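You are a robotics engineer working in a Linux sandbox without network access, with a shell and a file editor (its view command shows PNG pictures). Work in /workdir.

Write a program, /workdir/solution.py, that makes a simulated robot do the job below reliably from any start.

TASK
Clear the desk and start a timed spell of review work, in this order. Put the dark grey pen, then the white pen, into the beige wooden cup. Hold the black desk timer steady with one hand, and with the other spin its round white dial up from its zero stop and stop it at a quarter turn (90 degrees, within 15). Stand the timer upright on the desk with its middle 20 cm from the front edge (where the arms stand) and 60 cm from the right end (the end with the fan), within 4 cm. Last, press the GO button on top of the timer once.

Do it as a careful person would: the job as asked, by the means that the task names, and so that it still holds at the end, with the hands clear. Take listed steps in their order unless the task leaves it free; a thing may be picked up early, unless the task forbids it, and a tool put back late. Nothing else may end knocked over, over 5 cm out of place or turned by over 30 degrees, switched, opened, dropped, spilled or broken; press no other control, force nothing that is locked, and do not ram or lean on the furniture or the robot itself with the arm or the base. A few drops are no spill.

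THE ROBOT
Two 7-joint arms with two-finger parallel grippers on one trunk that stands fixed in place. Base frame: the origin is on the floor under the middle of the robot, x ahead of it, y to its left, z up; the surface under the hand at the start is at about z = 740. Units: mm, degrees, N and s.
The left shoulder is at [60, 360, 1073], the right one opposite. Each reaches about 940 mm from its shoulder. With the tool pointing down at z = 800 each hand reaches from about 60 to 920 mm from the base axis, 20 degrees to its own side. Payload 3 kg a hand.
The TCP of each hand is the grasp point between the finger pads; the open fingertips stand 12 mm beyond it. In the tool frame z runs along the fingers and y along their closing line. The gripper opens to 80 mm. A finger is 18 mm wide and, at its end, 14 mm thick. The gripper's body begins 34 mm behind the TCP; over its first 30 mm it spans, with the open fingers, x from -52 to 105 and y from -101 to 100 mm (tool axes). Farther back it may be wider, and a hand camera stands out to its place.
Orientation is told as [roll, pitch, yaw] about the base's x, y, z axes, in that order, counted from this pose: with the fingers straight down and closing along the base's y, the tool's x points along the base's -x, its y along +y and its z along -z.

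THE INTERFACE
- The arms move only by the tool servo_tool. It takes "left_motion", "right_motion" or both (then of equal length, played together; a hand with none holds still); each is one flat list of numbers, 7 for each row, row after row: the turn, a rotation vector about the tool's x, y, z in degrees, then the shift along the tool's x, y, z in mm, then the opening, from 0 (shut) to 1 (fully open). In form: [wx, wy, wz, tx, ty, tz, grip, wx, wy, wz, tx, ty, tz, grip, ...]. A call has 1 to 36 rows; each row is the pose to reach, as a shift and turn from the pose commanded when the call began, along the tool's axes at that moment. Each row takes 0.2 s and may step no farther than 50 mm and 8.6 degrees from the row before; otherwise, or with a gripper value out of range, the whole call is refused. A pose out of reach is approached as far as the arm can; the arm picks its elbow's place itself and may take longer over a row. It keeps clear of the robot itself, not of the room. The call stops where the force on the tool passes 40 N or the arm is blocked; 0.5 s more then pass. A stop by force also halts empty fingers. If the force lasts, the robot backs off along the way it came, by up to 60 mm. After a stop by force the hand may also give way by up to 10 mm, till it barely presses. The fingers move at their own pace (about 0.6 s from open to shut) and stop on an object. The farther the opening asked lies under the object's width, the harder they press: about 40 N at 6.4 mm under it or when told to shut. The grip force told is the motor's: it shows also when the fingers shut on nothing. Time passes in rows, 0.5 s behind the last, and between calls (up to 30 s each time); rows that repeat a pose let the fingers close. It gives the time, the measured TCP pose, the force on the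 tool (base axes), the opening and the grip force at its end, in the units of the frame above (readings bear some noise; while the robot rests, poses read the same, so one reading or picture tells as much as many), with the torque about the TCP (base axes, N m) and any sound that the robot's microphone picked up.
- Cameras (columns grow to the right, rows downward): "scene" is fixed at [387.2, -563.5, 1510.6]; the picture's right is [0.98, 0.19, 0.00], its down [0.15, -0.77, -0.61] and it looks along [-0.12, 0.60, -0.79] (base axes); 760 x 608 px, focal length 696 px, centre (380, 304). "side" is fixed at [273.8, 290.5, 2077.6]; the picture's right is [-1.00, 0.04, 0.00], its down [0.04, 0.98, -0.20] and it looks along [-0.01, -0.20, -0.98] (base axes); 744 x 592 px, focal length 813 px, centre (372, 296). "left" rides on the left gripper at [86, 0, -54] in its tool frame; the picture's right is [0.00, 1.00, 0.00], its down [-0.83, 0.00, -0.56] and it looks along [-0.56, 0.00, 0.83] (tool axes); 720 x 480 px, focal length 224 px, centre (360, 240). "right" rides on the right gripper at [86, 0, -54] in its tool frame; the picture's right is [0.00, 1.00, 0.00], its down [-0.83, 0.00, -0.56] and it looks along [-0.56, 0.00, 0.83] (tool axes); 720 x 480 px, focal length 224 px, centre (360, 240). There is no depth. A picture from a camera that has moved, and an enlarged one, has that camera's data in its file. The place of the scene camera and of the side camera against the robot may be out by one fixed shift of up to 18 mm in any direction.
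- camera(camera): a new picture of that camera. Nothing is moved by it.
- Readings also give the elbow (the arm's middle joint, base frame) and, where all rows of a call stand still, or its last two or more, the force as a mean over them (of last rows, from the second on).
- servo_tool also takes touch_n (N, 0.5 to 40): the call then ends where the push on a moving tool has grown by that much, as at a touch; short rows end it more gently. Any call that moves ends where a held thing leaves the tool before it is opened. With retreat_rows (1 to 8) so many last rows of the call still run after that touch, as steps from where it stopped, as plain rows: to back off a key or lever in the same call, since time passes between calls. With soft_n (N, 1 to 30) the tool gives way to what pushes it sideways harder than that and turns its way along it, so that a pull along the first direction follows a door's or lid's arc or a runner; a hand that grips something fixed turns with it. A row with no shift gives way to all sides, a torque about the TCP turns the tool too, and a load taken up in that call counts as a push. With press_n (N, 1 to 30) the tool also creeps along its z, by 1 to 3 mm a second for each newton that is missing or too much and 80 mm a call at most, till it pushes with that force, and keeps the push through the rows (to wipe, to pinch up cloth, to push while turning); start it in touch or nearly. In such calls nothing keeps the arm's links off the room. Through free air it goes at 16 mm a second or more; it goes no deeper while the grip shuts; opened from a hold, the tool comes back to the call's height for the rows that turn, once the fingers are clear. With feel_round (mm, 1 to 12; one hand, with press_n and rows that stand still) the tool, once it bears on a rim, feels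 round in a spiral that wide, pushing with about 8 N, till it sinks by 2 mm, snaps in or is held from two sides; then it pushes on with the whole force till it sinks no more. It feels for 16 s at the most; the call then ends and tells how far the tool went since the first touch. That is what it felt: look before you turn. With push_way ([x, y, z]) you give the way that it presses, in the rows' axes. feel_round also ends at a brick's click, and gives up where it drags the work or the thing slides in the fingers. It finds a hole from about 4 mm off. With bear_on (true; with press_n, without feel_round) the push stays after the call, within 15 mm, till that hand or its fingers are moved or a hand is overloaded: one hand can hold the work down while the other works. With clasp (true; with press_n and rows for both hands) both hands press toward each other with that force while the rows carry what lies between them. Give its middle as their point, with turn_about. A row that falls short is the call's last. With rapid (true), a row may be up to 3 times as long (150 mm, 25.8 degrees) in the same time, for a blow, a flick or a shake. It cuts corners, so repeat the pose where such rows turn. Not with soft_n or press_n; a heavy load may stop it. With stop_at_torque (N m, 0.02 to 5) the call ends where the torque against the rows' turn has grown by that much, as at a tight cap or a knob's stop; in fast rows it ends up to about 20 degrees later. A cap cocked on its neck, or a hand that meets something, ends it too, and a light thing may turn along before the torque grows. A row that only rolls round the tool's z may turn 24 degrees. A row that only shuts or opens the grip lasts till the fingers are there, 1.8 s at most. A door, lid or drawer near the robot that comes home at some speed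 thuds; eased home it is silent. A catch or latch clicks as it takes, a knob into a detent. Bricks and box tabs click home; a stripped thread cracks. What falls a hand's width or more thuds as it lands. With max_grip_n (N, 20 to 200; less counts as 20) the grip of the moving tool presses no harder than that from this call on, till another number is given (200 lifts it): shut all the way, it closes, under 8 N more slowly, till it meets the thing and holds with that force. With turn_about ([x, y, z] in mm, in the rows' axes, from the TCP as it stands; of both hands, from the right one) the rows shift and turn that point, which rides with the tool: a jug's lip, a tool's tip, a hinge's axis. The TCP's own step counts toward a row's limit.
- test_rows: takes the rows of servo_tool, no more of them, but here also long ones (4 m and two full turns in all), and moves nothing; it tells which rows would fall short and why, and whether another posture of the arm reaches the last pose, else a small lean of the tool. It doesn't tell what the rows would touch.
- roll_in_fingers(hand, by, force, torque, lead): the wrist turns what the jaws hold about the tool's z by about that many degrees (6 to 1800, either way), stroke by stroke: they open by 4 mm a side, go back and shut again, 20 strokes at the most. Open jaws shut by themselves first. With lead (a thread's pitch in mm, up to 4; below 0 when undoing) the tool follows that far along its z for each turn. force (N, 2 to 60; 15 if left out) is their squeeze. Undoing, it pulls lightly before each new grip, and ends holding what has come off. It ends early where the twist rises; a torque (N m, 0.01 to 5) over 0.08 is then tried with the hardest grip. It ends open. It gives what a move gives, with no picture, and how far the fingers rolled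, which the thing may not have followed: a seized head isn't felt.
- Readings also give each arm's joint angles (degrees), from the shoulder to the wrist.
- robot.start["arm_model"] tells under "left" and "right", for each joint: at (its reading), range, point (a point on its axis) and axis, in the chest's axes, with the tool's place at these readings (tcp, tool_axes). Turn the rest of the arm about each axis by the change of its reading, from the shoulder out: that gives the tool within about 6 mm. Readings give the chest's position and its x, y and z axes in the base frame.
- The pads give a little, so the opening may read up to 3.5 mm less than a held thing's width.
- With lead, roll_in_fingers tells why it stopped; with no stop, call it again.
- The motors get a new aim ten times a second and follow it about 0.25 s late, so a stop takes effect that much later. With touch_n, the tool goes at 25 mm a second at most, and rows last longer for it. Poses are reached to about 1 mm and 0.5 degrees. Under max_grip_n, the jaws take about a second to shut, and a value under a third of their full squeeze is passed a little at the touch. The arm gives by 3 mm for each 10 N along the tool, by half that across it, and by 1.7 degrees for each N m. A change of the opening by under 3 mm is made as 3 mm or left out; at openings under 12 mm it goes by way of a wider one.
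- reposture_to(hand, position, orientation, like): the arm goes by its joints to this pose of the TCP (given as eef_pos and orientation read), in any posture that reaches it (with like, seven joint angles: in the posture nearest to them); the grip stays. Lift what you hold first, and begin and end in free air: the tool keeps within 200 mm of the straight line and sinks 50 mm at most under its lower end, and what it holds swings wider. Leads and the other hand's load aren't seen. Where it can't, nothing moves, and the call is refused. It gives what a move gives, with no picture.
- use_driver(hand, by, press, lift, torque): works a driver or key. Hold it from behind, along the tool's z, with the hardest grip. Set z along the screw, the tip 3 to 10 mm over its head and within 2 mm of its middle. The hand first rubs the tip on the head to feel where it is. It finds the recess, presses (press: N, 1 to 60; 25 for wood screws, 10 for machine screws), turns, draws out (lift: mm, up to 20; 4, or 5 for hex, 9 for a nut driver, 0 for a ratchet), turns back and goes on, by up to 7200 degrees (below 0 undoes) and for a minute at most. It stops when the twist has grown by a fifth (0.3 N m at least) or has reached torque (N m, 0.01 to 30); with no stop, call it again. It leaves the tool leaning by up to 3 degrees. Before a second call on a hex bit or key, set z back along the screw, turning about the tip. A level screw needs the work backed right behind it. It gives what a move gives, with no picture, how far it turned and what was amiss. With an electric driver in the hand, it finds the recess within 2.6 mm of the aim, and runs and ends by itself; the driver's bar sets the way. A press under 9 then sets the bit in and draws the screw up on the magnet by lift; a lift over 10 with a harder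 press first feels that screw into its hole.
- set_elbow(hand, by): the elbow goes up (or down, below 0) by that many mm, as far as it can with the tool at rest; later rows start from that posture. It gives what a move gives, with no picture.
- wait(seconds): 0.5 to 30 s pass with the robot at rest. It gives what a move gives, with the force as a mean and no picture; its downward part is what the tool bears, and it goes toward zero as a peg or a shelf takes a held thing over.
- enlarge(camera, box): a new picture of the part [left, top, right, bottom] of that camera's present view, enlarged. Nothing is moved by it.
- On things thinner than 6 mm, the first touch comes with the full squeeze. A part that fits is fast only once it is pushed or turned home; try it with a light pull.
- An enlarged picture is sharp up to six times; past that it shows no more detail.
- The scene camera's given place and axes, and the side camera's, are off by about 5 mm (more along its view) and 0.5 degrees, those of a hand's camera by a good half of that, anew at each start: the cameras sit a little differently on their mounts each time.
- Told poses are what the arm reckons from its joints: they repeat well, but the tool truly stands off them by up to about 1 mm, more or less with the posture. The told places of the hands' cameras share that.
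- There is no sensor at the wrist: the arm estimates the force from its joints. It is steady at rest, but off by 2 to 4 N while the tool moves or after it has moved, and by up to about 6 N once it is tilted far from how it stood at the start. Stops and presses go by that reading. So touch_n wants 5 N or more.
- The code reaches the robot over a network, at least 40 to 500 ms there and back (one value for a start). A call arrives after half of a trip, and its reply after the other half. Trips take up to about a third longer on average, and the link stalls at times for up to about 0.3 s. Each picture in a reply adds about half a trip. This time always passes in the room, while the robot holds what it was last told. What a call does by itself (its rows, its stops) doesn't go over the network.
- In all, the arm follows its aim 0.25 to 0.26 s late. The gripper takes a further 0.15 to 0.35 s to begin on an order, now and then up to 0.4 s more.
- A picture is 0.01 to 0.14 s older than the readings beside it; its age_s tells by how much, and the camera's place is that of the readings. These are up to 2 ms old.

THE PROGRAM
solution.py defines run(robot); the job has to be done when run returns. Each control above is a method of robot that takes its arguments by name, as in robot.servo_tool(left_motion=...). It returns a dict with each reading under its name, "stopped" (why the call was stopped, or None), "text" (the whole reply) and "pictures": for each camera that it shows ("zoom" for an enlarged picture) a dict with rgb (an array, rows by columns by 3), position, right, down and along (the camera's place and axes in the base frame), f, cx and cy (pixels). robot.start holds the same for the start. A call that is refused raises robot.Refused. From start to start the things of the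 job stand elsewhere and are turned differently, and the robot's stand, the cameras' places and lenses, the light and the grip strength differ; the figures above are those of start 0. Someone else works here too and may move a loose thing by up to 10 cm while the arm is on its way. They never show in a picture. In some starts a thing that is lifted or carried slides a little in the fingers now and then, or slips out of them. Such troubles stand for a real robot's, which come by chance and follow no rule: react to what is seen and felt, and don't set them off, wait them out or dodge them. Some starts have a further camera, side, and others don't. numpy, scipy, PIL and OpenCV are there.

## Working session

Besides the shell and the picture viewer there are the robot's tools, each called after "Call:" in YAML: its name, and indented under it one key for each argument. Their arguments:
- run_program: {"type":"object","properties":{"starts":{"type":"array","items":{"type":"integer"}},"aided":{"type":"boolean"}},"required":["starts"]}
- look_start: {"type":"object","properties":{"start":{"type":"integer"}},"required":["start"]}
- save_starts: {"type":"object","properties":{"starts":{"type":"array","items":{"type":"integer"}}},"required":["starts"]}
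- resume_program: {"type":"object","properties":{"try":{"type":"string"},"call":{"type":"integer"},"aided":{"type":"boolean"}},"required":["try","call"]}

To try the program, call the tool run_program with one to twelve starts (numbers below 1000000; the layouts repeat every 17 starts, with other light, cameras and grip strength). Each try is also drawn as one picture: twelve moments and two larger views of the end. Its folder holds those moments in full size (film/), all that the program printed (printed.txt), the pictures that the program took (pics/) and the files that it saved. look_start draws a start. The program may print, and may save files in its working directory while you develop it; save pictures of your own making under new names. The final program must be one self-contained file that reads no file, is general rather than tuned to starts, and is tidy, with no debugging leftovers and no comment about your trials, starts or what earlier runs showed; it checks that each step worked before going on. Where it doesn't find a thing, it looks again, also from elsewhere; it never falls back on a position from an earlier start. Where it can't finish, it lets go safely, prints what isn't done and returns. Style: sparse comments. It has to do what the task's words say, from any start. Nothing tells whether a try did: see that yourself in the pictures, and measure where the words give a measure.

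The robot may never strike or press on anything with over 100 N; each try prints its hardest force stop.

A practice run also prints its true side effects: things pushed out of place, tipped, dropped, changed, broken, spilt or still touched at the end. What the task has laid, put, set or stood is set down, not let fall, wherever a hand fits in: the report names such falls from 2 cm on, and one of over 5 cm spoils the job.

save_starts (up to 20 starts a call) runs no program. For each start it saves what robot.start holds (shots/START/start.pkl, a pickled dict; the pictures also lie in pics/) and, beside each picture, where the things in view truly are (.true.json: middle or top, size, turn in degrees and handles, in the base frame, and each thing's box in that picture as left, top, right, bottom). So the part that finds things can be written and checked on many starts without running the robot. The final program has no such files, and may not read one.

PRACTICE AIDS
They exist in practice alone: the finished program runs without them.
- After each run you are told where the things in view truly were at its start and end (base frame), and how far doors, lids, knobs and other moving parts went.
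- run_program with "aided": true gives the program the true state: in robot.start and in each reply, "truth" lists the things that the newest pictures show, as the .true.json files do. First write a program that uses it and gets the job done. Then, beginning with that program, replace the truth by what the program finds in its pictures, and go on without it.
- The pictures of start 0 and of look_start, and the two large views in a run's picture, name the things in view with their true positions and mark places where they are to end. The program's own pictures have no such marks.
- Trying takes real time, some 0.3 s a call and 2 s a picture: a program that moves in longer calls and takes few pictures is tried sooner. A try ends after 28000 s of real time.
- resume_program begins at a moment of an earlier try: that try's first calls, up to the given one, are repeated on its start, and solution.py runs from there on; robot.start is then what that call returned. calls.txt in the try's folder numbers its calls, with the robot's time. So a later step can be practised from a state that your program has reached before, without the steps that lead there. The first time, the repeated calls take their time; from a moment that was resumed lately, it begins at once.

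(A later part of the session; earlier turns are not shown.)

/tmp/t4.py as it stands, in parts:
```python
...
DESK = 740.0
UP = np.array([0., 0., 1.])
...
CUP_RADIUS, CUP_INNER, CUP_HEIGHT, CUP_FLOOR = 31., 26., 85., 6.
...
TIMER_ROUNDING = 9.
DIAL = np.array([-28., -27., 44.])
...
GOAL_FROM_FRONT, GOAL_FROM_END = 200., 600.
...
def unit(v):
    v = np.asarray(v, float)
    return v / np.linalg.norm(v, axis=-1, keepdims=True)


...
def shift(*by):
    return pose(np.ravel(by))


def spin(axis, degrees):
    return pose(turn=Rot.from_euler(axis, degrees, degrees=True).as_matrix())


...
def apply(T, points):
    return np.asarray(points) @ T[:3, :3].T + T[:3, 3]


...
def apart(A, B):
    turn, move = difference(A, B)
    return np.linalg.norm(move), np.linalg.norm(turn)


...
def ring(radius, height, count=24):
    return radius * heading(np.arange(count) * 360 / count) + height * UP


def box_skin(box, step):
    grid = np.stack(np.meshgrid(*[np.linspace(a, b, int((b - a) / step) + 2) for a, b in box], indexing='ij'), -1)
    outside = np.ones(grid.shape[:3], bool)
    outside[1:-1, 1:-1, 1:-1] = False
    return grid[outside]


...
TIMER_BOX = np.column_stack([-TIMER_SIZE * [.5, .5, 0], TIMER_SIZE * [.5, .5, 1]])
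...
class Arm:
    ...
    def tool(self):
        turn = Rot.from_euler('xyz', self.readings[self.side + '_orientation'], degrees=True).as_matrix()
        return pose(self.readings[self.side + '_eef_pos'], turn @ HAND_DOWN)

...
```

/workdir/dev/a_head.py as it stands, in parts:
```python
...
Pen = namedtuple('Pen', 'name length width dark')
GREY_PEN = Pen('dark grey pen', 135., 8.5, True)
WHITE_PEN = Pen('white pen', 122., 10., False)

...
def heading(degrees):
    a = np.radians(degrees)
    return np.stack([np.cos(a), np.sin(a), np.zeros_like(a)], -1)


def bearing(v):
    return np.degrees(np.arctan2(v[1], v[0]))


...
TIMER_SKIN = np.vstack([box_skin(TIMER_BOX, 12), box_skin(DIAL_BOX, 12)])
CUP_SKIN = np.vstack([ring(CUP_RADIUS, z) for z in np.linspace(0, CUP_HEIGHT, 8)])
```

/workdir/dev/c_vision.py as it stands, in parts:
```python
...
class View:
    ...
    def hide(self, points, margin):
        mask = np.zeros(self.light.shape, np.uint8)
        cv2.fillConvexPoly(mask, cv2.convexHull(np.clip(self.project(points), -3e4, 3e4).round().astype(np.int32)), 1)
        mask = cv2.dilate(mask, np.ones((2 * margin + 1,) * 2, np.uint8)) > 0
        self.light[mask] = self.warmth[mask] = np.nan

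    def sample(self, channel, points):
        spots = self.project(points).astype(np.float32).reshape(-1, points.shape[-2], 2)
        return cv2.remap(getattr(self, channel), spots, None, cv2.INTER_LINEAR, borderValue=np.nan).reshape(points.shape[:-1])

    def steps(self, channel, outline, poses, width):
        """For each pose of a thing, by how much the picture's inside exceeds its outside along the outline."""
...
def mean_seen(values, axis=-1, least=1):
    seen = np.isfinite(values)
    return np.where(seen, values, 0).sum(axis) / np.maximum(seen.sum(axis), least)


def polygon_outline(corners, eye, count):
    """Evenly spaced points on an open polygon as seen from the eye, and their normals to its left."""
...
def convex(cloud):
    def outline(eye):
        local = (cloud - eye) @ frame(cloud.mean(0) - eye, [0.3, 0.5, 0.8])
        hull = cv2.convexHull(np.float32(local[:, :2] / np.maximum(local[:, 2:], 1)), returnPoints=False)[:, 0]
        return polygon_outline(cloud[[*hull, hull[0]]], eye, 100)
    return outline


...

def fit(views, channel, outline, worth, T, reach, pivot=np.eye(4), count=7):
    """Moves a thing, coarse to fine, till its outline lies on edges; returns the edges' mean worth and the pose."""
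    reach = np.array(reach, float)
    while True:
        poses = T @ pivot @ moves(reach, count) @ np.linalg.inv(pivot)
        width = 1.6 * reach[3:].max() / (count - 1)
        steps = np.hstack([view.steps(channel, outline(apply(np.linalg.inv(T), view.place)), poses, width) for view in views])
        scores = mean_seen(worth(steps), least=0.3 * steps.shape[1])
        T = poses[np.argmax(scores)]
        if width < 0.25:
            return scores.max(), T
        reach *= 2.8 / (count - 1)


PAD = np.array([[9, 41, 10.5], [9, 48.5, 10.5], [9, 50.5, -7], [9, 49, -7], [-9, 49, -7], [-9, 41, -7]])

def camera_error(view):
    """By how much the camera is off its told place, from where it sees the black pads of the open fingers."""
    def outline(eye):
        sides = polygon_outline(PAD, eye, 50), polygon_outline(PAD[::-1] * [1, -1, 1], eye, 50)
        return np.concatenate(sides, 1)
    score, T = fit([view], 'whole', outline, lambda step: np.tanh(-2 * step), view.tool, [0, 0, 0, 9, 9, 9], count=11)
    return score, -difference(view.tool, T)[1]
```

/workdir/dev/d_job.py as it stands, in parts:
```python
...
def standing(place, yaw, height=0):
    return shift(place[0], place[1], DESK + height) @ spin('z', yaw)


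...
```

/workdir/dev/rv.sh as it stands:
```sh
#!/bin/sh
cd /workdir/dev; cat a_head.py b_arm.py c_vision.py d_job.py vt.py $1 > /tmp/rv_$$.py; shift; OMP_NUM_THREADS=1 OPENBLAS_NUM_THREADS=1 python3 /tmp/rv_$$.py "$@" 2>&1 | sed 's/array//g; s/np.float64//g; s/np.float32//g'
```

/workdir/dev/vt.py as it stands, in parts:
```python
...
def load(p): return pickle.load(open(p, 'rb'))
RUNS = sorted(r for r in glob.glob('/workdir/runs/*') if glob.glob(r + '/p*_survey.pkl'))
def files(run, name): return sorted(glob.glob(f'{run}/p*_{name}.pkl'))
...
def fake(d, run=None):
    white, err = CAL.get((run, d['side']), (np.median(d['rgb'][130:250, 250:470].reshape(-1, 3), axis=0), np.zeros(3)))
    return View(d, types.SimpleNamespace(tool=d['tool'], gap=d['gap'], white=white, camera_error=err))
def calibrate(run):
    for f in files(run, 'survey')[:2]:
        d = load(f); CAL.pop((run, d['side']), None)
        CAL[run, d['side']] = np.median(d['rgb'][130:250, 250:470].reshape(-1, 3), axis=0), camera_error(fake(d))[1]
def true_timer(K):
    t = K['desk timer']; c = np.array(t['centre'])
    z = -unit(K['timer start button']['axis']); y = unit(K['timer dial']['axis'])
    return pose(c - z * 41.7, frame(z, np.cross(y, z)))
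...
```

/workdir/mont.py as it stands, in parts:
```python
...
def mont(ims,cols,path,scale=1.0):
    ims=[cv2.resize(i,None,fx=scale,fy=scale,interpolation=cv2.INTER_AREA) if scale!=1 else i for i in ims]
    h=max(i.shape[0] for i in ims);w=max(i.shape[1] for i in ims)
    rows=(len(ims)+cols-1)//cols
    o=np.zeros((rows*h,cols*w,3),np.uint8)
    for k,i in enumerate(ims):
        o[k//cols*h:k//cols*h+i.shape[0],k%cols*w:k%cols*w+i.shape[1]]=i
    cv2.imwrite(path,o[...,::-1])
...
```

View /workdir/v/s.png

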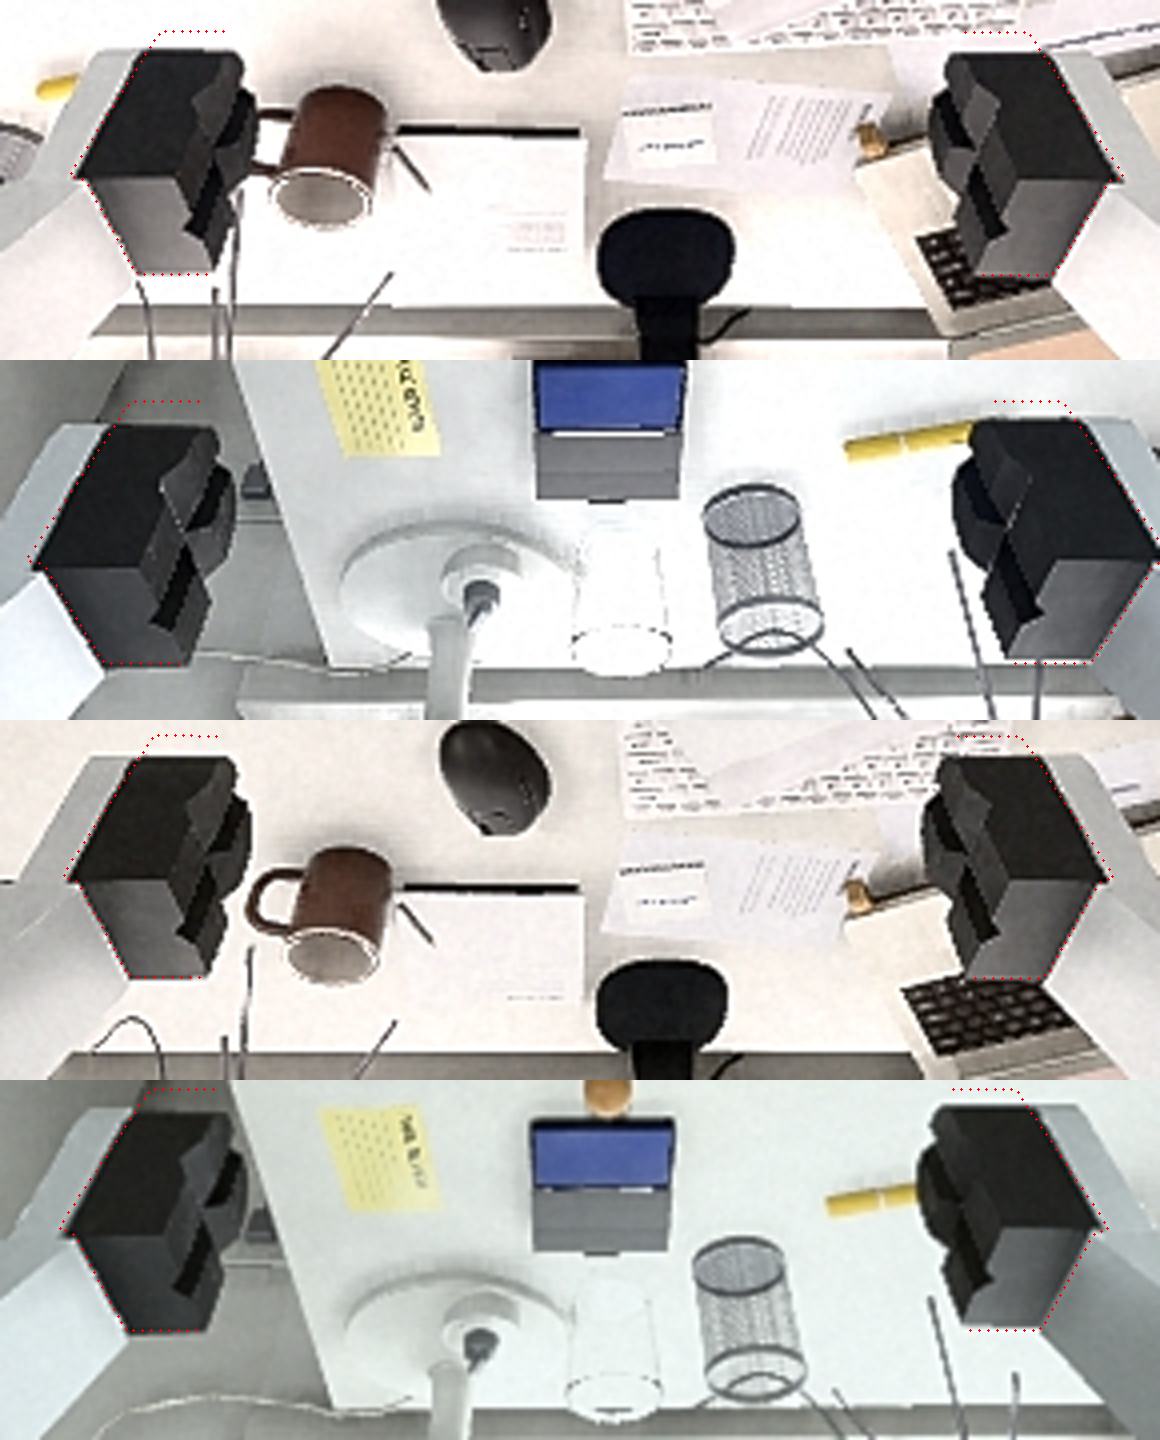

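```bash
cd /workdir; cat > dev/v2.py <<'E'
from scipy.optimize import minimize
views=[]
for run in RUNS:
    if run.endswith(('009_start5','011_start9')): continue
    for f in files(run,'survey')[:2]: views.append(fake(load(f)))
def mk(p):
    zt,zb,yt,yb,yk,yk2=p
    return np.array([[8.7, 41, zt], [8.7, yt, zt], [8.7, yb, zb], [8.7, yk, zb], [-8.7, yk2, zb], [-8.7, 41, zb]])
p=np.array([8,-7.5,48,50.5,49,49.])
for it in range(4):
    PAD=mk(p); r=[camera_error(v) for v in views]; e=np.array([x[1] for x in r]); print(p.round(2).tolist(),np.mean([x[0] for x in r]),e.mean(0),e.std(0))
    e-=e.mean(0)
    def cost(p):
        P=mk(p); s=0
        for v,k in zip(views,e):
            T=v.tool@shift(-k); eye=apply(np.linalg.inv(T),v.place)
            o=np.concatenate((polygon_outline(P, eye, 50), polygon_outline(P[::-1] * [1, -1, 1], eye, 50)),1)
            s+=mean_seen(np.tanh(-2*v.steps('whole',o,T[None],0.6)))[0]
        return -s
    p=minimize(cost,p,method='Nelder-Mead',options=dict(initial_simplex=np.vstack([p,p+0.7*np.eye(6)]),maxfev=250)).x
print(p.round(2).tolist())
E
time sh dev/rv.sh v2.py
```

```text
[8.0, -7.5, 48.0, 50.5, 49.0, 49.0] 0.6047452697753906 [-0.6  0.1 -1.8] [2.7 1.7 2.7]
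[9.77, -5.43, 49.97, 50.2, 49.0, 49.17] 0.7642069520950318 [-0.   0.1 -0. ] [2.7 1.8 2.8]
[9.78, -5.4, 49.99, 50.19, 49.0, 49.22] 0.7639294567108155 [-0.   0.1  0. ] [2.7 1.8 2.8]
[9.79, -5.4, 49.99, 50.21, 49.0, 49.23] 0.7640113410949707 [-0.   0.1  0. ] [2.7 1.7 2.8]
[9.8, -5.39, 49.97, 50.2, 49.01, 49.22]
real	0m11.764s
user	0m11.691s
sys	0m0.446s
```

```bash
cd /workdir; python3 - <<'E'
s=open('dev/c_vision.py').read()
s=s.replace("PAD = np.array([[9, 41, 10.5], [9, 48.5, 10.5], [9, 50.5, -7], [9, 49, -7], [-9, 49, -7], [-9, 41, -7]])","PAD = np.array([[8.7, 41, 9.8], [8.7, 50, 9.8], [8.7, 50.2, -5.4], [8.7, 49, -5.4], [-8.7, 49, -5.4], [-8.7, 41, -5.4]])")
s+='''

def level_grid(xs, ys, z):
    return np.stack(np.broadcast_arrays(np.asarray(xs)[:, None], ys, z), -1)


def find_edge(views, start, out, along):
    """Distance from a place on the desk to the first long straight edge in the direction `out`."""
    distances = np.arange(0, 520, 1.)
    profiles = []
    for slant in np.radians(np.arange(-3, 3.1, 0.5)):
        points = start + distances[:, None, None] * out + along[:, None] * (np.cross(UP, out) + slant * out)
        steps = [ndimage.gaussian_filter1d(view.sample('light', points), 2, axis=0, order=1) for view in views]
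        profiles.append(np.max([np.median(np.nan_to_num(np.abs(step)), 1) for step in steps], 0))
    strength = np.max(profiles, 0)
    first = np.argmax(strength > max(0.004, 0.3 * strength.max()))
    if strength[first] < 0.004:
        return None
    return distances[first + np.argmax(strength[first:first + 8])]


def find_desk(views):
    """The x of the desk's front edge and the y of its right end."""
    inside = np.array([560., 0., DESK])
    front = find_edge(views, inside, np.array([-1., 0., 0.]), np.arange(-450, 451, 6.))
    if front is not None:
        end = find_edge(views, inside - [front - 110, 380, 0], np.array([0., -1., 0.]), np.arange(-100, 101, 3.))
        if end is not None:
            return Desk(inside[0] - front, -380 - end)


def peaks(scores, places, count, apart_cells):
    scores = np.nan_to_num(scores, nan=-9)
    tops = np.argwhere(scores == ndimage.maximum_filter(scores, 2 * apart_cells + 1))
    return [places[tuple(top)] for top in sorted(tops, key=lambda top: -scores[tuple(top)])[:count]]


def footprints(views, desk, channel, sign, size):
    """Likely places of a thing that is high in this channel (or low, with sign -1), from its foot to some way up."""
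    layers = [np.fmin.reduce([sign * view.sample(channel, desk.grid(5, z)) for view in views]) for z in (8, 22, 36)]
    blob = np.minimum.reduce(layers)
    blob = np.where(np.isfinite(blob), blob, np.nanmedian(blob))
    return peaks(ndimage.gaussian_filter(blob, size / 20), desk.grid(5, 0), 5, 8)


def rounded_box(box, radius):
    ball = unit(box_skin([[-1, 1]] * 3, 0.6)) * radius
    corners = box_skin(box + [radius, -radius], 1e3)
    return np.vstack([corner + ball[(ball * (corner - box.mean(1)) >= 0).all(1)] for corner in corners])


TIMER_OUTLINE = convex(rounded_box(TIMER_BOX, TIMER_ROUNDING))
CUP_OUTLINE = convex(np.vstack([ring(CUP_RADIUS, z, 48) for z in (1, CUP_HEIGHT - 1)]))
DIAL_FACE = DIAL + np.vstack([ring(r, 0, 12) for r in (15, 20)])[:, [0, 2, 1]]


def fit_timer(views, T, reach, **options):
    return fit(views, 'light', TIMER_OUTLINE, lambda step: np.tanh(-2 * step), T, reach, **options)


def fit_cup(views, place, reach):
    score, T = fit(views, 'warmth', CUP_OUTLINE, lambda step: np.tanh(5 * step), shift(place), [0, 0, 0, reach, reach, 0])
    return score, T[:3, 3]


def dial_seen(views, T):
    """Above 0 where the timer's face is seen to bear the dial, below 0 where it is seen not to."""
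    total = 0
    for view in views:
        facing = unit(apply(np.linalg.inv(T), view.place) - DIAL) @ [0, -1, 0]
        total += max(0, facing - 0.08) * mean_seen(np.minimum(view.sample('light', apply(T, DIAL_FACE)), 0.7) - 0.4)
    return total


def find_timer(views, desk):
    rests = [(np.eye(4), 1), (shift(0, 41, 22.5) @ spin('x', 90), 1), (shift(41, 0, 62.5) @ spin('y', -90), 1)]
    found = []
    for place in footprints(views, desk, 'light', -1, 60):
        for rest, _ in rests:
            for yaw in (0, 60, 120):
                found.append(fit_timer(views, standing(place, yaw) @ rest, [0, 0, 30, 24, 24, 0], pivot=np.linalg.inv(rest)))
    score, T = max(found, key=lambda found: found[0])
    if dial_seen(views, T @ spin('z', 180)) > dial_seen(views, T):
        T = T @ spin('z', 180)
    return score, T, sorted(found, key=lambda found: -found[0])


def find_cup(views, desk):
    return sorted((fit_cup(views, place, 20) for place in footprints(views, desk, 'warmth', 1, 60)), key=lambda found: -found[0])
'''
open('dev/c_vision.py','w').write(s)
s=open('dev/c_vision.py').read()
s=s.replace('''def level_grid(xs, ys, z):
    return np.stack(np.broadcast_arrays(np.asarray(xs)[:, None], ys, z), -1)
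''','''class Desk:
    def __init__(self, front, end):
        self.front, self.end = front, end
        self.goal = np.array([front + GOAL_FROM_FRONT, end + GOAL_FROM_END, DESK])

    def grid(self, step, height, depth=400):
        xs, ys = self.front + np.arange(step, depth, step), np.arange(self.end + step, 800, step)
        return np.stack(np.broadcast_arrays(xs[:, None], ys, DESK + height), -1)
''')
open('dev/c_vision.py','w').write(s)
E
cat > dev/v3.py <<'E'
for run in RUNS:
    calibrate(run); fs=files(run,'survey')
    for k in sorted({0,len(fs)//4*2,len(fs)-2}):
        ds=[load(f) for f in fs[k:k+2]]; vs=[fake(d,run) for d in ds]; K=ds[1]['truth']
        t0=time.time(); desk=find_desk(vs); t1=time.time()
        g=np.array(K['desk front strip']['top'])+[70,-300,0]
        s,T,all_=find_timer(vs,desk); t2=time.time(); cups=find_cup(vs,desk)
        tt=true_timer(K); other=[x[0] for x in all_ if np.linalg.norm(x[1][:3,3]-all_[0][1][:3,3])>20 or abs(x[1][2,2]-T[2,2])>.5][0]
        c=np.array(K['wooden pen cup']['centre']); oc=[x[0] for x in cups if np.linalg.norm(x[1]-cups[0][1])>20][0]
        print(run[14:],k,(desk.goal-g)[:2],'T %.2f %.2f'%(s,other),(T-tt)[:2,3],'%.1f'%apart(T,tt)[1],'%.2f %.2f'%(dial_seen(vs,T),dial_seen(vs,T@spin('z',180))),'C %.2f %.2f'%(cups[0][0],oc),(cups[0][1]-c)[:2])
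print(t1-t0,t2-t1)
E
time sh dev/rv.sh v3.py
```

```text
007_start1 0 [-1. -2.] T 0.74 0.35 [-1.4 -1. ] 0.7 0.23 0.00 C 0.71 0.24 [ 1.1 -1.5]
007_start1 4 [ 1. -2.] T 0.73 0.35 [-1.3 -0.5] 0.7 0.23 0.00 C 0.68 0.23 [ 1.3 -1.4]
007_start1 8 [ 1. -2.] T 0.79 0.31 [-0.2 -1. ] 0.4 0.08 -0.13 C 0.65 0.24 [ 1.4 -1.3]
007_start2 0 [0. 2.] T 0.71 0.28 [-1.4  0.2] 0.2 0.00 -0.06 C 0.59 0.27 [-0.4 -0.4]
007_start2 4 [1. 2.] T 0.70 0.29 [-0.8  1. ] 0.0 0.00 -0.06 C 0.56 0.27 [ 0.7 -0.2]
007_start2 8 [1. 2.] T 0.76 0.30 [-0.6  0.7] 0.3 0.00 -0.10 C 0.56 0.27 [ 0.3 -0.8]
007_start3 0 [-1.  3.] T 0.68 0.33 [-0.4  0.4] 0.9 0.00 -0.17 C 0.60 0.26 [-0.9  0.3]
007_start3 4 [-2.  4.] T 0.65 0.32 [-1.2  0.4] 0.5 0.00 -0.17 C 0.55 0.24 [-1.8  1.2]
007_start3 6 [0. 5.] T 0.70 0.35 [-1.5  1. ] 0.1 0.13 -0.11 C 0.53 0.26 [-0.9  1.3]
008_start0 0 [-2. -2.] T 0.78 0.34 [-2.  -0.6] 0.2 0.00 -0.02 C 0.61 0.25 [-0.8 -0.2]
008_start0 6 [-2. -1.] T 0.77 0.34 [-2.  -0.7] 0.3 0.00 -0.02 C 0.61 0.24 [-0.8 -0.3]
008_start0 12 [-2. -2.] T 0.84 0.36 [-1.9 -0.3] 0.5 0.00 -0.14 C 0.59 0.26 [-0.8 -0.4]
008_start4 0 [0. 1.] T 0.66 0.33 [-2.4 -0.3] 0.8 0.20 0.00 C 0.55 0.30 [-3.1 -1.2]
008_start4 4 [-3.  0.] T 0.66 0.33 [-2.6 -0.3] 0.5 0.21 0.00 C 0.52 0.28 [-3.2 -1.4]
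008_start4 8 [-4.  1.] T 0.70 0.30 [-2.5 -1.3] 0.7 0.05 -0.17 C 0.53 0.29 [-4. -1.]
008_start5 0 [-1.  0.] T 0.81 0.43 [-1.4  2. ] 0.8 0.20 0.00 C 0.61 0.27 [-1.3  1.5]
008_start5 6 [-1.  0.] T 0.85 0.44 [-1.6  2.2] 0.6 0.20 0.00 C 0.59 0.27 [-1.4  1.3]
008_start5 10 [-2.  1.] T 0.82 0.36 [-2.   1.7] 0.2 0.14 -0.11 C 0.59 0.26 [-2.   1.7]
009_start5 0 [-1.  0.] T 0.81 0.43 [-1.4  2. ] 0.8 0.20 0.00 C 0.61 0.27 [-1.3  1.5]
009_start5 8 [-1.  0.] T 0.45 0.32 [0.2 8.9] 167.1 0.09 0.00 C 0.60 0.27 [-1.5  1.5]
009_start5 16 [-1.  1.] T 0.44 0.32 [-0.5  8.8] 167.1 0.10 0.00 C 0.60 0.27 [-1.6  1.5]
009_start6 0 [-3.  2.] T 0.74 0.38 [-0.8  0.1] 0.2 0.00 -0.18 C 0.57 0.27 [-0.5 -1.7]
009_start6 6 [-120.    2.] T 0.78 0.38 [-0.9  0.8] 0.3 0.00 -0.19 C 0.56 0.14 [-0.3 -1.1]
009_start6 12 [-3.  3.] T 0.75 0.32 [-1.4  0.9] 0.5 0.00 -0.15 C 0.55 0.27 [ 0.1 -1.3]
009_start7 0 [ 2. -2.] T 0.69 0.36 [ 1.8 -2.6] 0.6 0.16 -0.05 C 0.45 0.26 [ 3.6 -3.7]
009_start7 4 [-1. -1.] T 0.73 0.35 [ 2.  -1.9] 0.6 0.16 -0.05 C 0.45 0.26 [ 4.3 -3.4]
009_start7 8 [ 2. -2.] T 0.68 0.34 [ 1.4 -3.1] 0.5 0.13 -0.12 C 0.43 0.25 [ 4.5 -4.9]
009_start8 0 [0. 1.] T 0.74 0.31 [-1.8  0.1] 0.3 0.00 -0.05 C 0.61 0.26 [-1.2  0.6]
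009_start8 8 [0. 1.] T 0.75 0.35 [-2.2  0.2] 0.1 0.00 -0.07 C 0.63 0.26 [-0.8  0.2]
009_start8 14 [-1.  1.] T 0.82 0.44 [-1.4  0.1] 0.8 0.09 -0.16 C 0.63 0.26 [-1.1 -0.1]
010_start10 0 [0. 1.] T 0.79 0.34 [1.  1.3] 1.0 0.13 -0.10 C 0.66 0.29 [0.4 0.7]
010_start10 6 [0. 1.] T 0.81 0.36 [0.6 0.5] 0.0 0.14 -0.12 C 0.62 0.25 [1.  0.9]
010_start10 12 [1. 1.] T 0.74 0.42 [1. 1.] 0.7 0.01 -0.18 C 0.62 0.25 [0.8 0.7]
010_start11 0 [-1.  1.] T 0.82 0.40 [-1.6 -0.9] 0.8 0.00 -0.11 C 0.58 0.28 [-1.4 -2.3]
010_start11 6 [-1.  1.] T 0.81 0.41 [-1.5 -0.7] 1.2 0.00 -0.11 C 0.57 0.28 [-1.7 -1.8]
010_start11 10 [-1.  1.] T 0.79 0.45 [-0.2 -1.5] 0.3 0.03 -0.15 C 0.59 0.27 [-1.4 -2.1]
010_start22 0 [-1.  1.] T 0.83 0.47 [ 0.4 -0. ] 0.8 0.18 0.00 C 0.68 0.26 [-0.1 -1. ]
010_start22 4 [1. 0.] T 0.85 0.46 [ 0.3 -0.5] 0.9 0.18 0.00 C 0.67 0.27 [-0.2 -1.3]
010_start22 8 [1. 1.] T 0.76 0.42 [-0.4  0.2] 0.7 0.00 -0.18 C 0.65 0.26 [-0.4 -0.8]
010_start25 0 [6. 0.] T 0.52 0.32 [-0.8 -1.1] 0.7 0.00 -0.05 C 0.56 0.28 [-0.2 -2.4]
010_start25 2 [ 7. -3.] T 0.50 0.28 [-1.1 -1.5] 0.3 0.00 -0.05 C 0.56 0.29 [ 0.2 -4.1]
010_start9 0 [ 0. -4.] T 0.49 0.28 [ 0.3 -0.2] 1.7 0.05 -0.05 C 0.59 0.28 [ 0.9 -2.3]
010_start9 8 [ 1. -4.] T 0.47 0.30 [-0.2 -0.8] 2.0 0.05 -0.04 C 0.58 0.28 [ 0.8 -2.8]
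010_start9 14 [ 1. -4.] T 0.73 0.31 [ 0.8 -1.9] 0.3 0.08 -0.17 C 0.57 0.28 [ 1.  -2.6]
011_start9 0 [ 0. -4.] T 0.49 0.29 [1.6 0.2] 0.2 0.05 -0.04 C 0.58 0.27 [ 0.7 -2.3]
013_start12 0 [ 1. -2.] T 0.71 0.33 [-0.7  0.3] 0.3 0.04 -0.08 C 0.62 0.25 [-0.2  0.5]
013_start12 4 [ 1. -1.] T 0.71 0.32 [-0.6  0.4] 0.1 0.04 -0.08 C 0.59 0.25 [-0.1  0.3]
013_start12 8 [ 2. -1.] T 0.77 0.44 [0.2 0.4] 0.4 0.03 -0.16 C 0.60 0.24 [0.3 0.3]
013_start13 0 [ 1. -4.] T 0.55 0.39 [ 0.4 -0.5] 0.4 0.17 0.00 C 0.51 0.24 [ 1.3 -1.4]
013_start13 4 [ 2. -3.] T 0.58 0.40 [ 0.7 -0.8] 1.1 0.17 0.00 C 0.50 0.22 [ 1.1 -1.1]
013_start13 8 [-1. -4.] T 0.62 0.41 [ 0.4 -1.1] 0.0 0.02 -0.18 C 0.48 0.23 [ 1.3 -1.8]
013_start14 0 [-1.  3.] T 0.53 0.26 [-2.6  1.6] 0.8 0.14 0.00 C 0.49 0.26 [ 0.3 -2. ]
013_start14 6 [0. 2.] T 0.53 0.23 [-2.5  1.7] 0.9 0.12 0.00 C 0.45 0.27 [ 0.3 -0.9]
013_start14 10 [1. 1.] T 0.70 0.26 [-0.2  1. ] 0.1 0.12 -0.14 C 0.45 0.26 [ 0.5 -1.3]
013_start15 0 [-1.  1.] T 0.72 0.37 [-1.2  1.9] 0.1 0.15 0.00 C 0.61 0.24 [-0.1  1.7]
013_start15 6 [-1.  1.] T 0.76 0.42 [-0.8  2.2] 0.1 0.16 0.00 C 0.58 0.25 [0.6 1.8]
013_start15 10 [-1.  1.] T 0.70 0.42 [-1.2  1.9] 0.3 0.01 -0.17 C 0.58 0.26 [0.1 1.3]
013_start16 0 [-5.  3.] T 0.72 0.47 [-3.2  0.9] 0.1 0.00 -0.16 C 0.55 0.26 [-2.6  0.5]
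013_start16 6 [-5.  3.] T 0.71 0.47 [-3.2  1.3] 0.1 0.00 -0.16 C 0.53 0.26 [-2.9  0.4]
013_start16 12 [-5.  3.] T 0.71 0.39 [-2.2  1.8] 0.9 0.07 -0.15 C 0.54 0.26 [-2.6  0.4]
013_start23 0 [-2. -2.] T 0.67 0.27 [-1.5 -2.3] 1.0 0.00 -0.12 C 0.58 0.25 [-2.  -3.2]
013_start23 4 [-2. -3.] T 0.68 0.28 [-1.3 -2.3] 0.9 0.00 -0.12 C 0.55 0.26 [-1.7 -3.3]
013_start23 8 [-2. -3.] T 0.62 0.43 [-0.5 -1.6] 0.4 0.01 -0.16 C 0.55 0.26 [-1.4 -1.5]
0.1300675868988037 1.3758251667022705
real	1m42.673s
user	1m42.208s
sys	0m0.259s
```

```bash
cd /workdir; cat > dev/v4.py <<'E'
def prof(views,start,out,along,ch):
    distances = np.arange(0, 520, 1.)
    profiles = []
    for slant in np.radians(np.arange(-3, 3.1, 0.5)):
        points = start + distances[:, None, None] * out + along[:, None] * (np.cross(UP, out) + slant * out)
        P=[]
        for view in views:
            a=ndimage.gaussian_filter1d(view.sample('light', points), 2, axis=0, order=1)
            b=ndimage.gaussian_filter1d(view.sample('warmth', points), 2, axis=0, order=1)
            P.append(np.median(np.nan_to_num(np.hypot(a,ch*b)),1))
        profiles.append(np.max(P, 0))
    return np.max(profiles,0)
R=[]
for run in RUNS:
    calibrate(run); fs=files(run,'survey')
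    for k in range(0,len(fs)-1,4):
        ds=[load(f) for f in fs[k:k+2]]; vs=[fake(d,run) for d in ds]; K=ds[1]['truth']
        g=np.array(K['desk front strip']['top'])+[70,-300,0]; fr=g[0]-200; en=g[1]-600
        row=[]
        for ch in (0,1.5):
            p=prof(vs,np.array([560.,0,DESK]),np.array([-1.,0,0]),np.arange(-450,451,6.),ch); i=int(560-fr)
            q=prof(vs,np.array([fr+110,-380,DESK]),np.array([0,-1.,0]),np.arange(-100,101,3.),ch); j=int(-380-en)
            row+=[p[i-7:i+8].max(),p[:i-14].max(),p.max(),q[j-7:j+8].max(),q[:j-14].max(),q.max()]
        R.append(row); 
        if min(row[0]/row[1],row[3]/row[4])<4 or row[0]<.35*row[2]: print(run[14:],k,np.array(row)*1000)
R=np.array(R)*1000; print(R.min(0)); print(np.median(R,0)); print(R.max(0))
fs=files('/workdir/runs/009_start6','survey'); mont([load(f)['rgb'] for f in fs[6:8]],2,'/workdir/v/s.png')
E
time sh dev/rv.sh v4.py
```

```text
009_start6 4 [ 32.1   2.2 114.   52.1   1.5  52.1  32.8   2.7 114.4  53.    1.7  53. ]
009_start6 8 [ 34.    2.2 110.9  53.5   1.3  53.5  34.8   2.7 112.4  55.1   1.7  55.1]
009_start6 12 [ 36.3   3.4 111.7  53.6   1.2  53.6  37.9   4.  112.1  54.9   1.6  54.9]
[32.1  1.5 46.8 30.3  1.2 30.3 32.8  2.1 48.  31.3  1.6 31.3]
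[53.6  2.7 68.  59.9  1.6 59.9 55.1  3.3 71.1 62.4  2.3 62.4]
[ 85.5   3.8 114.   91.2   4.1  91.2  86.8   4.9 114.4  94.5   4.9  94.5]
real	0m37.234s
user	0m36.882s
sys	0m0.231s
```

View /workdir/v/s.png

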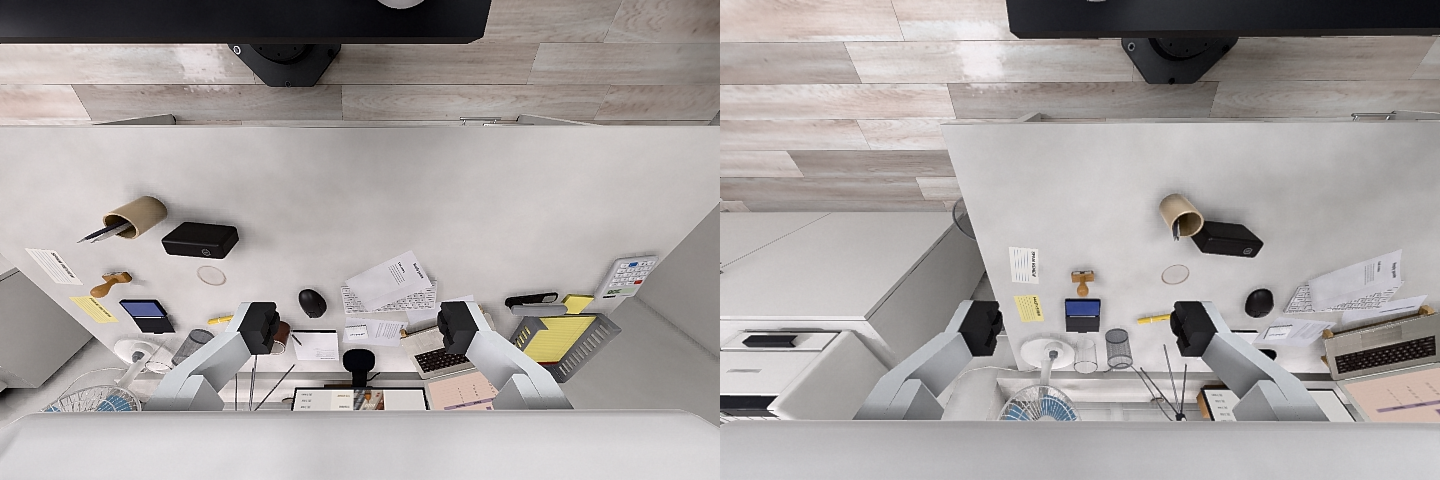

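```bash
cd /workdir; python3 - <<'E'
s=open('dev/c_vision.py').read()
s=s.replace('''    first = np.argmax(strength > max(0.004, 0.3 * strength.max()))
    if strength[first] < 0.004:
        return None
    return distances[first + np.argmax(strength[first:first + 8])]
''','''    first = np.argmax(strength > 0.012)
    return distances[first + np.argmax(strength[first:first + 10])] if first else None
''')
s=s.replace('''def fit(views, channel, outline, worth, T, reach, pivot=np.eye(4), count=7):''','''def fit(views, channel, outline, worth, T, reach, pivot=np.eye(4), count=7, widest=9):''')
s=s.replace('''view.place)), poses, width) for view in views])''','''view.place)), poses, min(width, widest))
                           for view in views])''')
s+='''

def pen_outline(pen, cone):
    """The pen's frame: origin in its middle, x toward the clicker. Points on the two sides come in mirrored order."""
    profile = np.array([[0, .1, 0], [10.5, .42, -.5], [10.6, .66, 0], [20, .93, 0], [26, 1, 0], [pen.length - 8, 1, 0],
                        [pen.length - 7, .6, .65], [pen.length - 0.7, .58, 0], [pen.length, 0, .4]])[0 if cone else 1:]
    places, (radii, bulges) = profile[:, 0] - pen.length / 2, profile[:, 1:].T * pen.width / 2

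    def outline(eye):
        axis = np.outer(places + bulges * np.abs(places - eye[0]) / np.hypot(*eye[1:]), [1, 0, 0])
        side = np.outer(radii, unit(np.cross([1, 0, 0], eye)))
        return np.concatenate([polygon_outline(axis - side, eye, 60), polygon_outline((axis + side)[::-1], eye, 60)], 1)
    return outline


def pen_pose(centre, along):
    return standing(centre, bearing(along), 4.5)


def fit_lying_pen(views, pen, centre, along, reach):
    """How well the pen's outline is seen, and its middle and direction."""
    gain = -2.5 if pen.dark else 12
    score, T = max((fit(views, 'light', pen_outline(pen, False), lambda step: np.tanh(gain * step), pen_pose(centre, way * along),
                        [0, 0, reach, reach, reach, 0], count=13, widest=2.5) for way in (1, -1)), key=lambda found: found[0])
    return score, T[:3, 3], T[:3, 0] * np.sign(T[:3, 0] @ along)


def pen_candidates(views, desk, pen):
    """Middles and directions of the streaks on the desk that look most like this pen."""
    step = 2.5
    grid = desk.grid(step, 5)
    maps = [ndimage.gaussian_filter(view.sample('light', grid), 0.7) * (-2 if pen.dark else 8) for view in views]
    half = (pen.length - 20) / 2
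    kernel_grid = np.stack(np.mgrid[-40:41, -40:41], -1) * step
    yaws = np.arange(0, 180, 5)
    scores = []
    for along in heading(yaws)[:, :2]:
        across = np.array([-along[1], along[0]])
        flanks = [[cv2.warpAffine(m, np.column_stack([np.eye(2), way * across[::-1] * (pen.width / 2 + 3.5) / step]), m.shape[::-1],
                                  borderValue=np.nan) for way in (1, -1)] for m in maps]
        ridge = mean_seen(np.array([np.tanh(m - np.maximum(*sides)) for m, sides in zip(maps, flanks)]), 0)
        distance = np.abs(kernel_grid @ along)
        kernel = np.maximum(0, 1 - np.abs(kernel_grid @ across) / step) * step / (2 * half)
        body, beyond = kernel * (distance < half), kernel * (distance > half + 14) * (distance < half + 40)
        scores.append(cv2.filter2D(ridge, -1, body) - cv2.filter2D(np.maximum(ridge, 0), -1, beyond))
    found = np.concatenate([grid, heading(yaws[np.argmax(scores, 0)])], -1)
    return [np.split(candidate, 2) for candidate in peaks(np.max(scores, 0), found, 4, 12)]


def find_pen(views, desk, pen):
    return sorted((fit_lying_pen(views, pen, *candidate, 6) for candidate in pen_candidates(views, desk, pen)), key=lambda found: -found[0])
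'''
open('dev/c_vision.py','w').write(s)
s=open('dev/a_head.py').read()
s=s.replace("135., 8.5, True","135., 8.3, True").replace("122., 10., False","122., 10.2, False")
open('dev/a_head.py','w').write(s)
E
cat >> dev/vt.py <<'E'
def true_pen(K,pen):
    t=K['pen%d'%pen.length]; return np.array(t['centre']),heading(t['yaw']),t['foot_top_z'][1]<755
def pen_err(c,a,tc,ta): return np.array([(c-tc)@ta,(c-tc)@np.cross(UP,ta),(bearing(a)-bearing(ta)+90)%180-90])
E
cat > dev/v5.py <<'E'
R={GREY_PEN:[],WHITE_PEN:[]};N={GREY_PEN:[],WHITE_PEN:[]}
for run in RUNS:
    calibrate(run); fs=files(run,'survey')
    for k in sorted({0,2,len(fs)-2}):
        ds=[load(f) for f in fs[k:k+2]]; vs=[fake(d,run) for d in ds]; K=ds[1]['truth']
        g=np.array(K['desk front strip']['top'])+[70,-300,0]; desk=Desk(g[0]-200,g[1]-600)
        for v in vs:
            v.hide(apply(true_timer(K),TIMER_SKIN),2); v.hide(np.array([*K['wooden pen cup']['centre'][:2],DESK])+CUP_SKIN,2)
        for pen in R:
            t0=time.time(); F=find_pen(vs,desk,pen); t1=time.time(); tc,ta,ly=true_pen(K,pen)
            if ly:
                e=pen_err(*F[0][1:],tc,ta); R[pen].append([F[0][0],F[1][0],*e])
                if abs(e).max()>5 or F[0][0]<1.5*F[1][0]: print(run[14:],k,pen.name,e,[(round(float(f[0]),2),f[1][:2]-[desk.front,desk.end]) for f in F[:2]])
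            else: N[pen].append([F[0][0]*100,*(F[0][1][:2]-[desk.front,desk.end])])
for pen in R:
    r=np.array(R[pen])*[100,100,1,1,1]; print(pen.name,len(r),'min',r.min(0),'med',np.median(r,0),'max',r.max(0),r.std(0))
    print(np.array(sorted(N[pen],reverse=True))[:8].round().tolist())
print(t1-t0)
E
cat > dev/v6.py <<'E'
rng=np.random.default_rng(0)
R={GREY_PEN:[],WHITE_PEN:[]}
for run in RUNS:
    calibrate(run)
    for f in files(run,'penhover'):
        d=load(f); v=fake(d,run); pen=GREY_PEN if d['extra'][0]==135 else WHITE_PEN; tc,ta,ly=true_pen(d['truth'],pen)
        c,a=d['extra'][1:]; moved=np.linalg.norm(c-tc)
        s,c2,a2=fit_lying_pen([v],pen,c+rng.uniform(-6,6,3),heading(bearing(a)+rng.uniform(-5,5)),12)
        e=pen_err(c2,a2,tc,ta)
        if moved>10 or abs(e).max()>2.5: print(f[14:],pen.name,'moved %.0f'%moved,'%.2f'%s,e)
        if moved<10: R[pen].append([s*100,*e,fit_lying_pen([v],pen,c+np.cross(UP,a)*rng.choice([-40,40]),a,12)[0]*100])
for pen in R:
    r=np.array(R[pen]); print(pen.name,len(r),'min',r.min(0),'med',np.median(r,0),'max',r.max(0),r.std(0))
E
(time sh dev/rv.sh v5.py) > /tmp/o5 2>&1 & sh dev/rv.sh v6.py; wait; cat /tmp/o5
```

```text
Traceback (most recent call last):
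  File "/tmp/rv_3144.py", line 1047, in <module>
    d=load(f); v=fake(d,run); pen=GREY_PEN if d['extra'][0]==135 else WHITE_PEN; tc,ta,ly=true_pen(d['truth'],pen)
                                              ~~~~~~~~~~^^^
TypeError: 'NoneType' object is not subscriptable
007_start1 0 white pen [-312.1  373.6   11.3] [(0.33, ([343.4,  84.2])), (0.29, ([291.2, 123.3]))]
007_start1 2 white pen [  -8.6 -624.6   51.8] [(0.5, ([ 363.1, 1127.4])), (0.37, ([390.1, 121.9]))]
007_start2 0 dark grey pen [ 9.8 -0.2  0.2] [(0.82, ([186.7, 835.1])), (0.45, ([335.8, 140.4]))]
007_start2 0 white pen [  65.  -420.2  -33. ] [(0.62, ([347.7,  81.1])), (0.4, ([390.1,  76.9]))]
007_start2 2 white pen [  62.4 -419.6  -33. ] [(0.64, ([345.1,  80.4])), (0.46, ([390.1,  75.9]))]
007_start3 0 white pen [186.6 476.7 -63.2] [(0.63, ([341.2,  79.9])), (0.55, ([339. , 148.1]))]
007_start3 2 white pen [260.5 492.6 -56.8] [(0.6, ([314.2,   9.3])), (0.55, ([349.7, 147.1]))]
008_start0 0 white pen [-2.8 -0.7  1. ] [(0.62, ([156.7, 551.2])), (0.55, ([ 363.4, 1126.9]))]
008_start0 2 white pen [-3.  -0.2  0.5] [(0.65, ([156.3, 551. ])), (0.55, ([339.9, 127.6]))]
008_start4 0 white pen [  64.1 -559.    66.5] [(0.4, ([ 335.8, 1111.1])), (0.28, ([331.1,  81.2]))]
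008_start4 2 white pen [  66.8 -553.    66.5] [(0.34, ([ 330.4, 1107.3])), (0.3, ([329.8,  81.5]))]
008_start5 10 dark grey pen [12.   1.5  0.2] [(0.89, ([270.1, 555.4])), (0.34, ([ 338.1, 1101.9]))]
009_start6 0 white pen [371.8  92.6  45.8] [(0.58, ([348.9,  77. ])), (0.54, ([348.8, 145.6]))]
009_start6 2 dark grey pen [ 9.6 -0.4  0. ] [(0.71, ([ 68.7, 903.9])), (0.49, ([ 48.3, 320.7]))]
009_start6 2 white pen [371.3  92.5  45.5] [(0.62, ([348.5,  77.3])), (0.54, ([352.7, 145. ]))]
009_start7 0 white pen [-781.8  193.7  -50.3] [(0.56, ([ 340.7, 1109.4])), (0.51, ([348.1, 143.4]))]
009_start7 2 white pen [-781.8  193.2  -50.5] [(0.54, ([ 340.3, 1109.4])), (0.47, ([347.9, 144.1]))]
009_start8 0 dark grey pen [13.3 -1.2  0. ] [(0.84, ([164.7, 987.9])), (0.35, ([102.2, 680.7]))]
009_start8 0 white pen [ 7.8 -0.9  0. ] [(0.78, ([108.5, 682.8])), (0.44, ([ 356. , 1124.9]))]
010_start11 0 dark grey pen [12.1  0.2  1. ] [(0.83, ([153., 974.])), (0.49, ([353. , 134.7]))]
010_start11 0 white pen [8.6 0.3 0.2] [(0.8, ([ 87. , 545.6])), (0.73, ([341.8,  77.8]))]
010_start11 2 white pen [519.7 155.4  71.5] [(0.73, ([345.1,  77.9])), (0.68, ([ 87.1, 543.9]))]
010_start22 0 dark grey pen [ 9.3 -0.5 -1.2] [(0.94, ([254.5, 911.9])), (0.49, ([364.8, 135.8]))]
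010_start22 0 white pen [-2.8  2.4  0. ] [(0.7, ([ 98.7, 681. ])), (0.52, ([ 341.2, 1111.2]))]
010_start22 2 white pen [-1.5  2.5  0. ] [(0.67, ([ 97.7, 680.1])), (0.5, ([ 341.1, 1111. ]))]
010_start25 0 white pen [-628.7 -130.7   73.8] [(0.71, ([346.8,  78.5])), (0.47, ([ 345.7, 1112. ]))]
010_start25 2 white pen [-604.6  205.7   -7. ] [(0.52, ([11.4, 43.9])), (0.42, ([351.7, 141.5]))]
010_start9 0 dark grey pen [-170.1 -416.1   47.2] [(0.34, ([ 45.9, 424.3])), (0.23, ([165. , 874.7]))]
011_start9 0 dark grey pen [-176.5 -422.2   46. ] [(0.33, ([ 41. , 416.9])), (0.23, ([165.2, 876.3]))]
011_start9 0 white pen [12.7  2.4  0.7] [(0.73, ([ 47.5, 411.8])), (0.46, ([ 365. , 1123.9]))]
Traceback (most recent call last):
  File "/tmp/rv_3145.py", line 1046, in <module>
    ds=[load(f) for f in fs[k:k+2]]; vs=[fake(d,run) for d in ds]; K=ds[1]['truth']
                                                                     ~~^^^
IndexError: list index out of range

real	1m40.578s
user	1m36.730s
sys	0m3.582s
```

```bash
cd /workdir; cat > dev/v7.py <<'E'
ims=[]
for name in ('007_start1','007_start2','008_start4','009_start7','010_start25','010_start9'):
    run='/workdir/runs/'+name; calibrate(run); fs=files(run,'survey')
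    ds=[load(f) for f in fs[:2]]; vs=[fake(d,run) for d in ds]; K=ds[1]['truth']
    tc,ta,_=true_pen(K,WHITE_PEN if name!='010_start9' else GREY_PEN)
    g=tc+np.arange(-90,90,.5)[None,:,None]*ta+np.arange(-35,35,.5)[:,None,None]*np.cross(UP,ta)
    for v in vs:
        m=v.sample('light',g); ims.append(np.repeat(np.clip(np.nan_to_num(m)*200,0,255).astype(np.uint8)[...,None],3,2))
    print(name,tc,K['desk front strip']['top'])
mont(ims,4,'/workdir/v/s.png')
E
sh dev/rv.sh v7.py
```

```text
007_start1 [502. -64. 745.] [470.0, 300.0, 740.0]
007_start2 [ 339. -224.  745.] [370.0, 250.0, 740.0]
008_start4 [384. -97. 745.] [420.0, 200.0, 740.0]
009_start7 [ 383. -307.  745.] [420.0, 250.0, 740.0]
010_start25 [349.  25. 745.] [370.0, 250.0, 740.0]
010_start9 [408. 218. 744.] [420.0, 250.0, 740.0]
```

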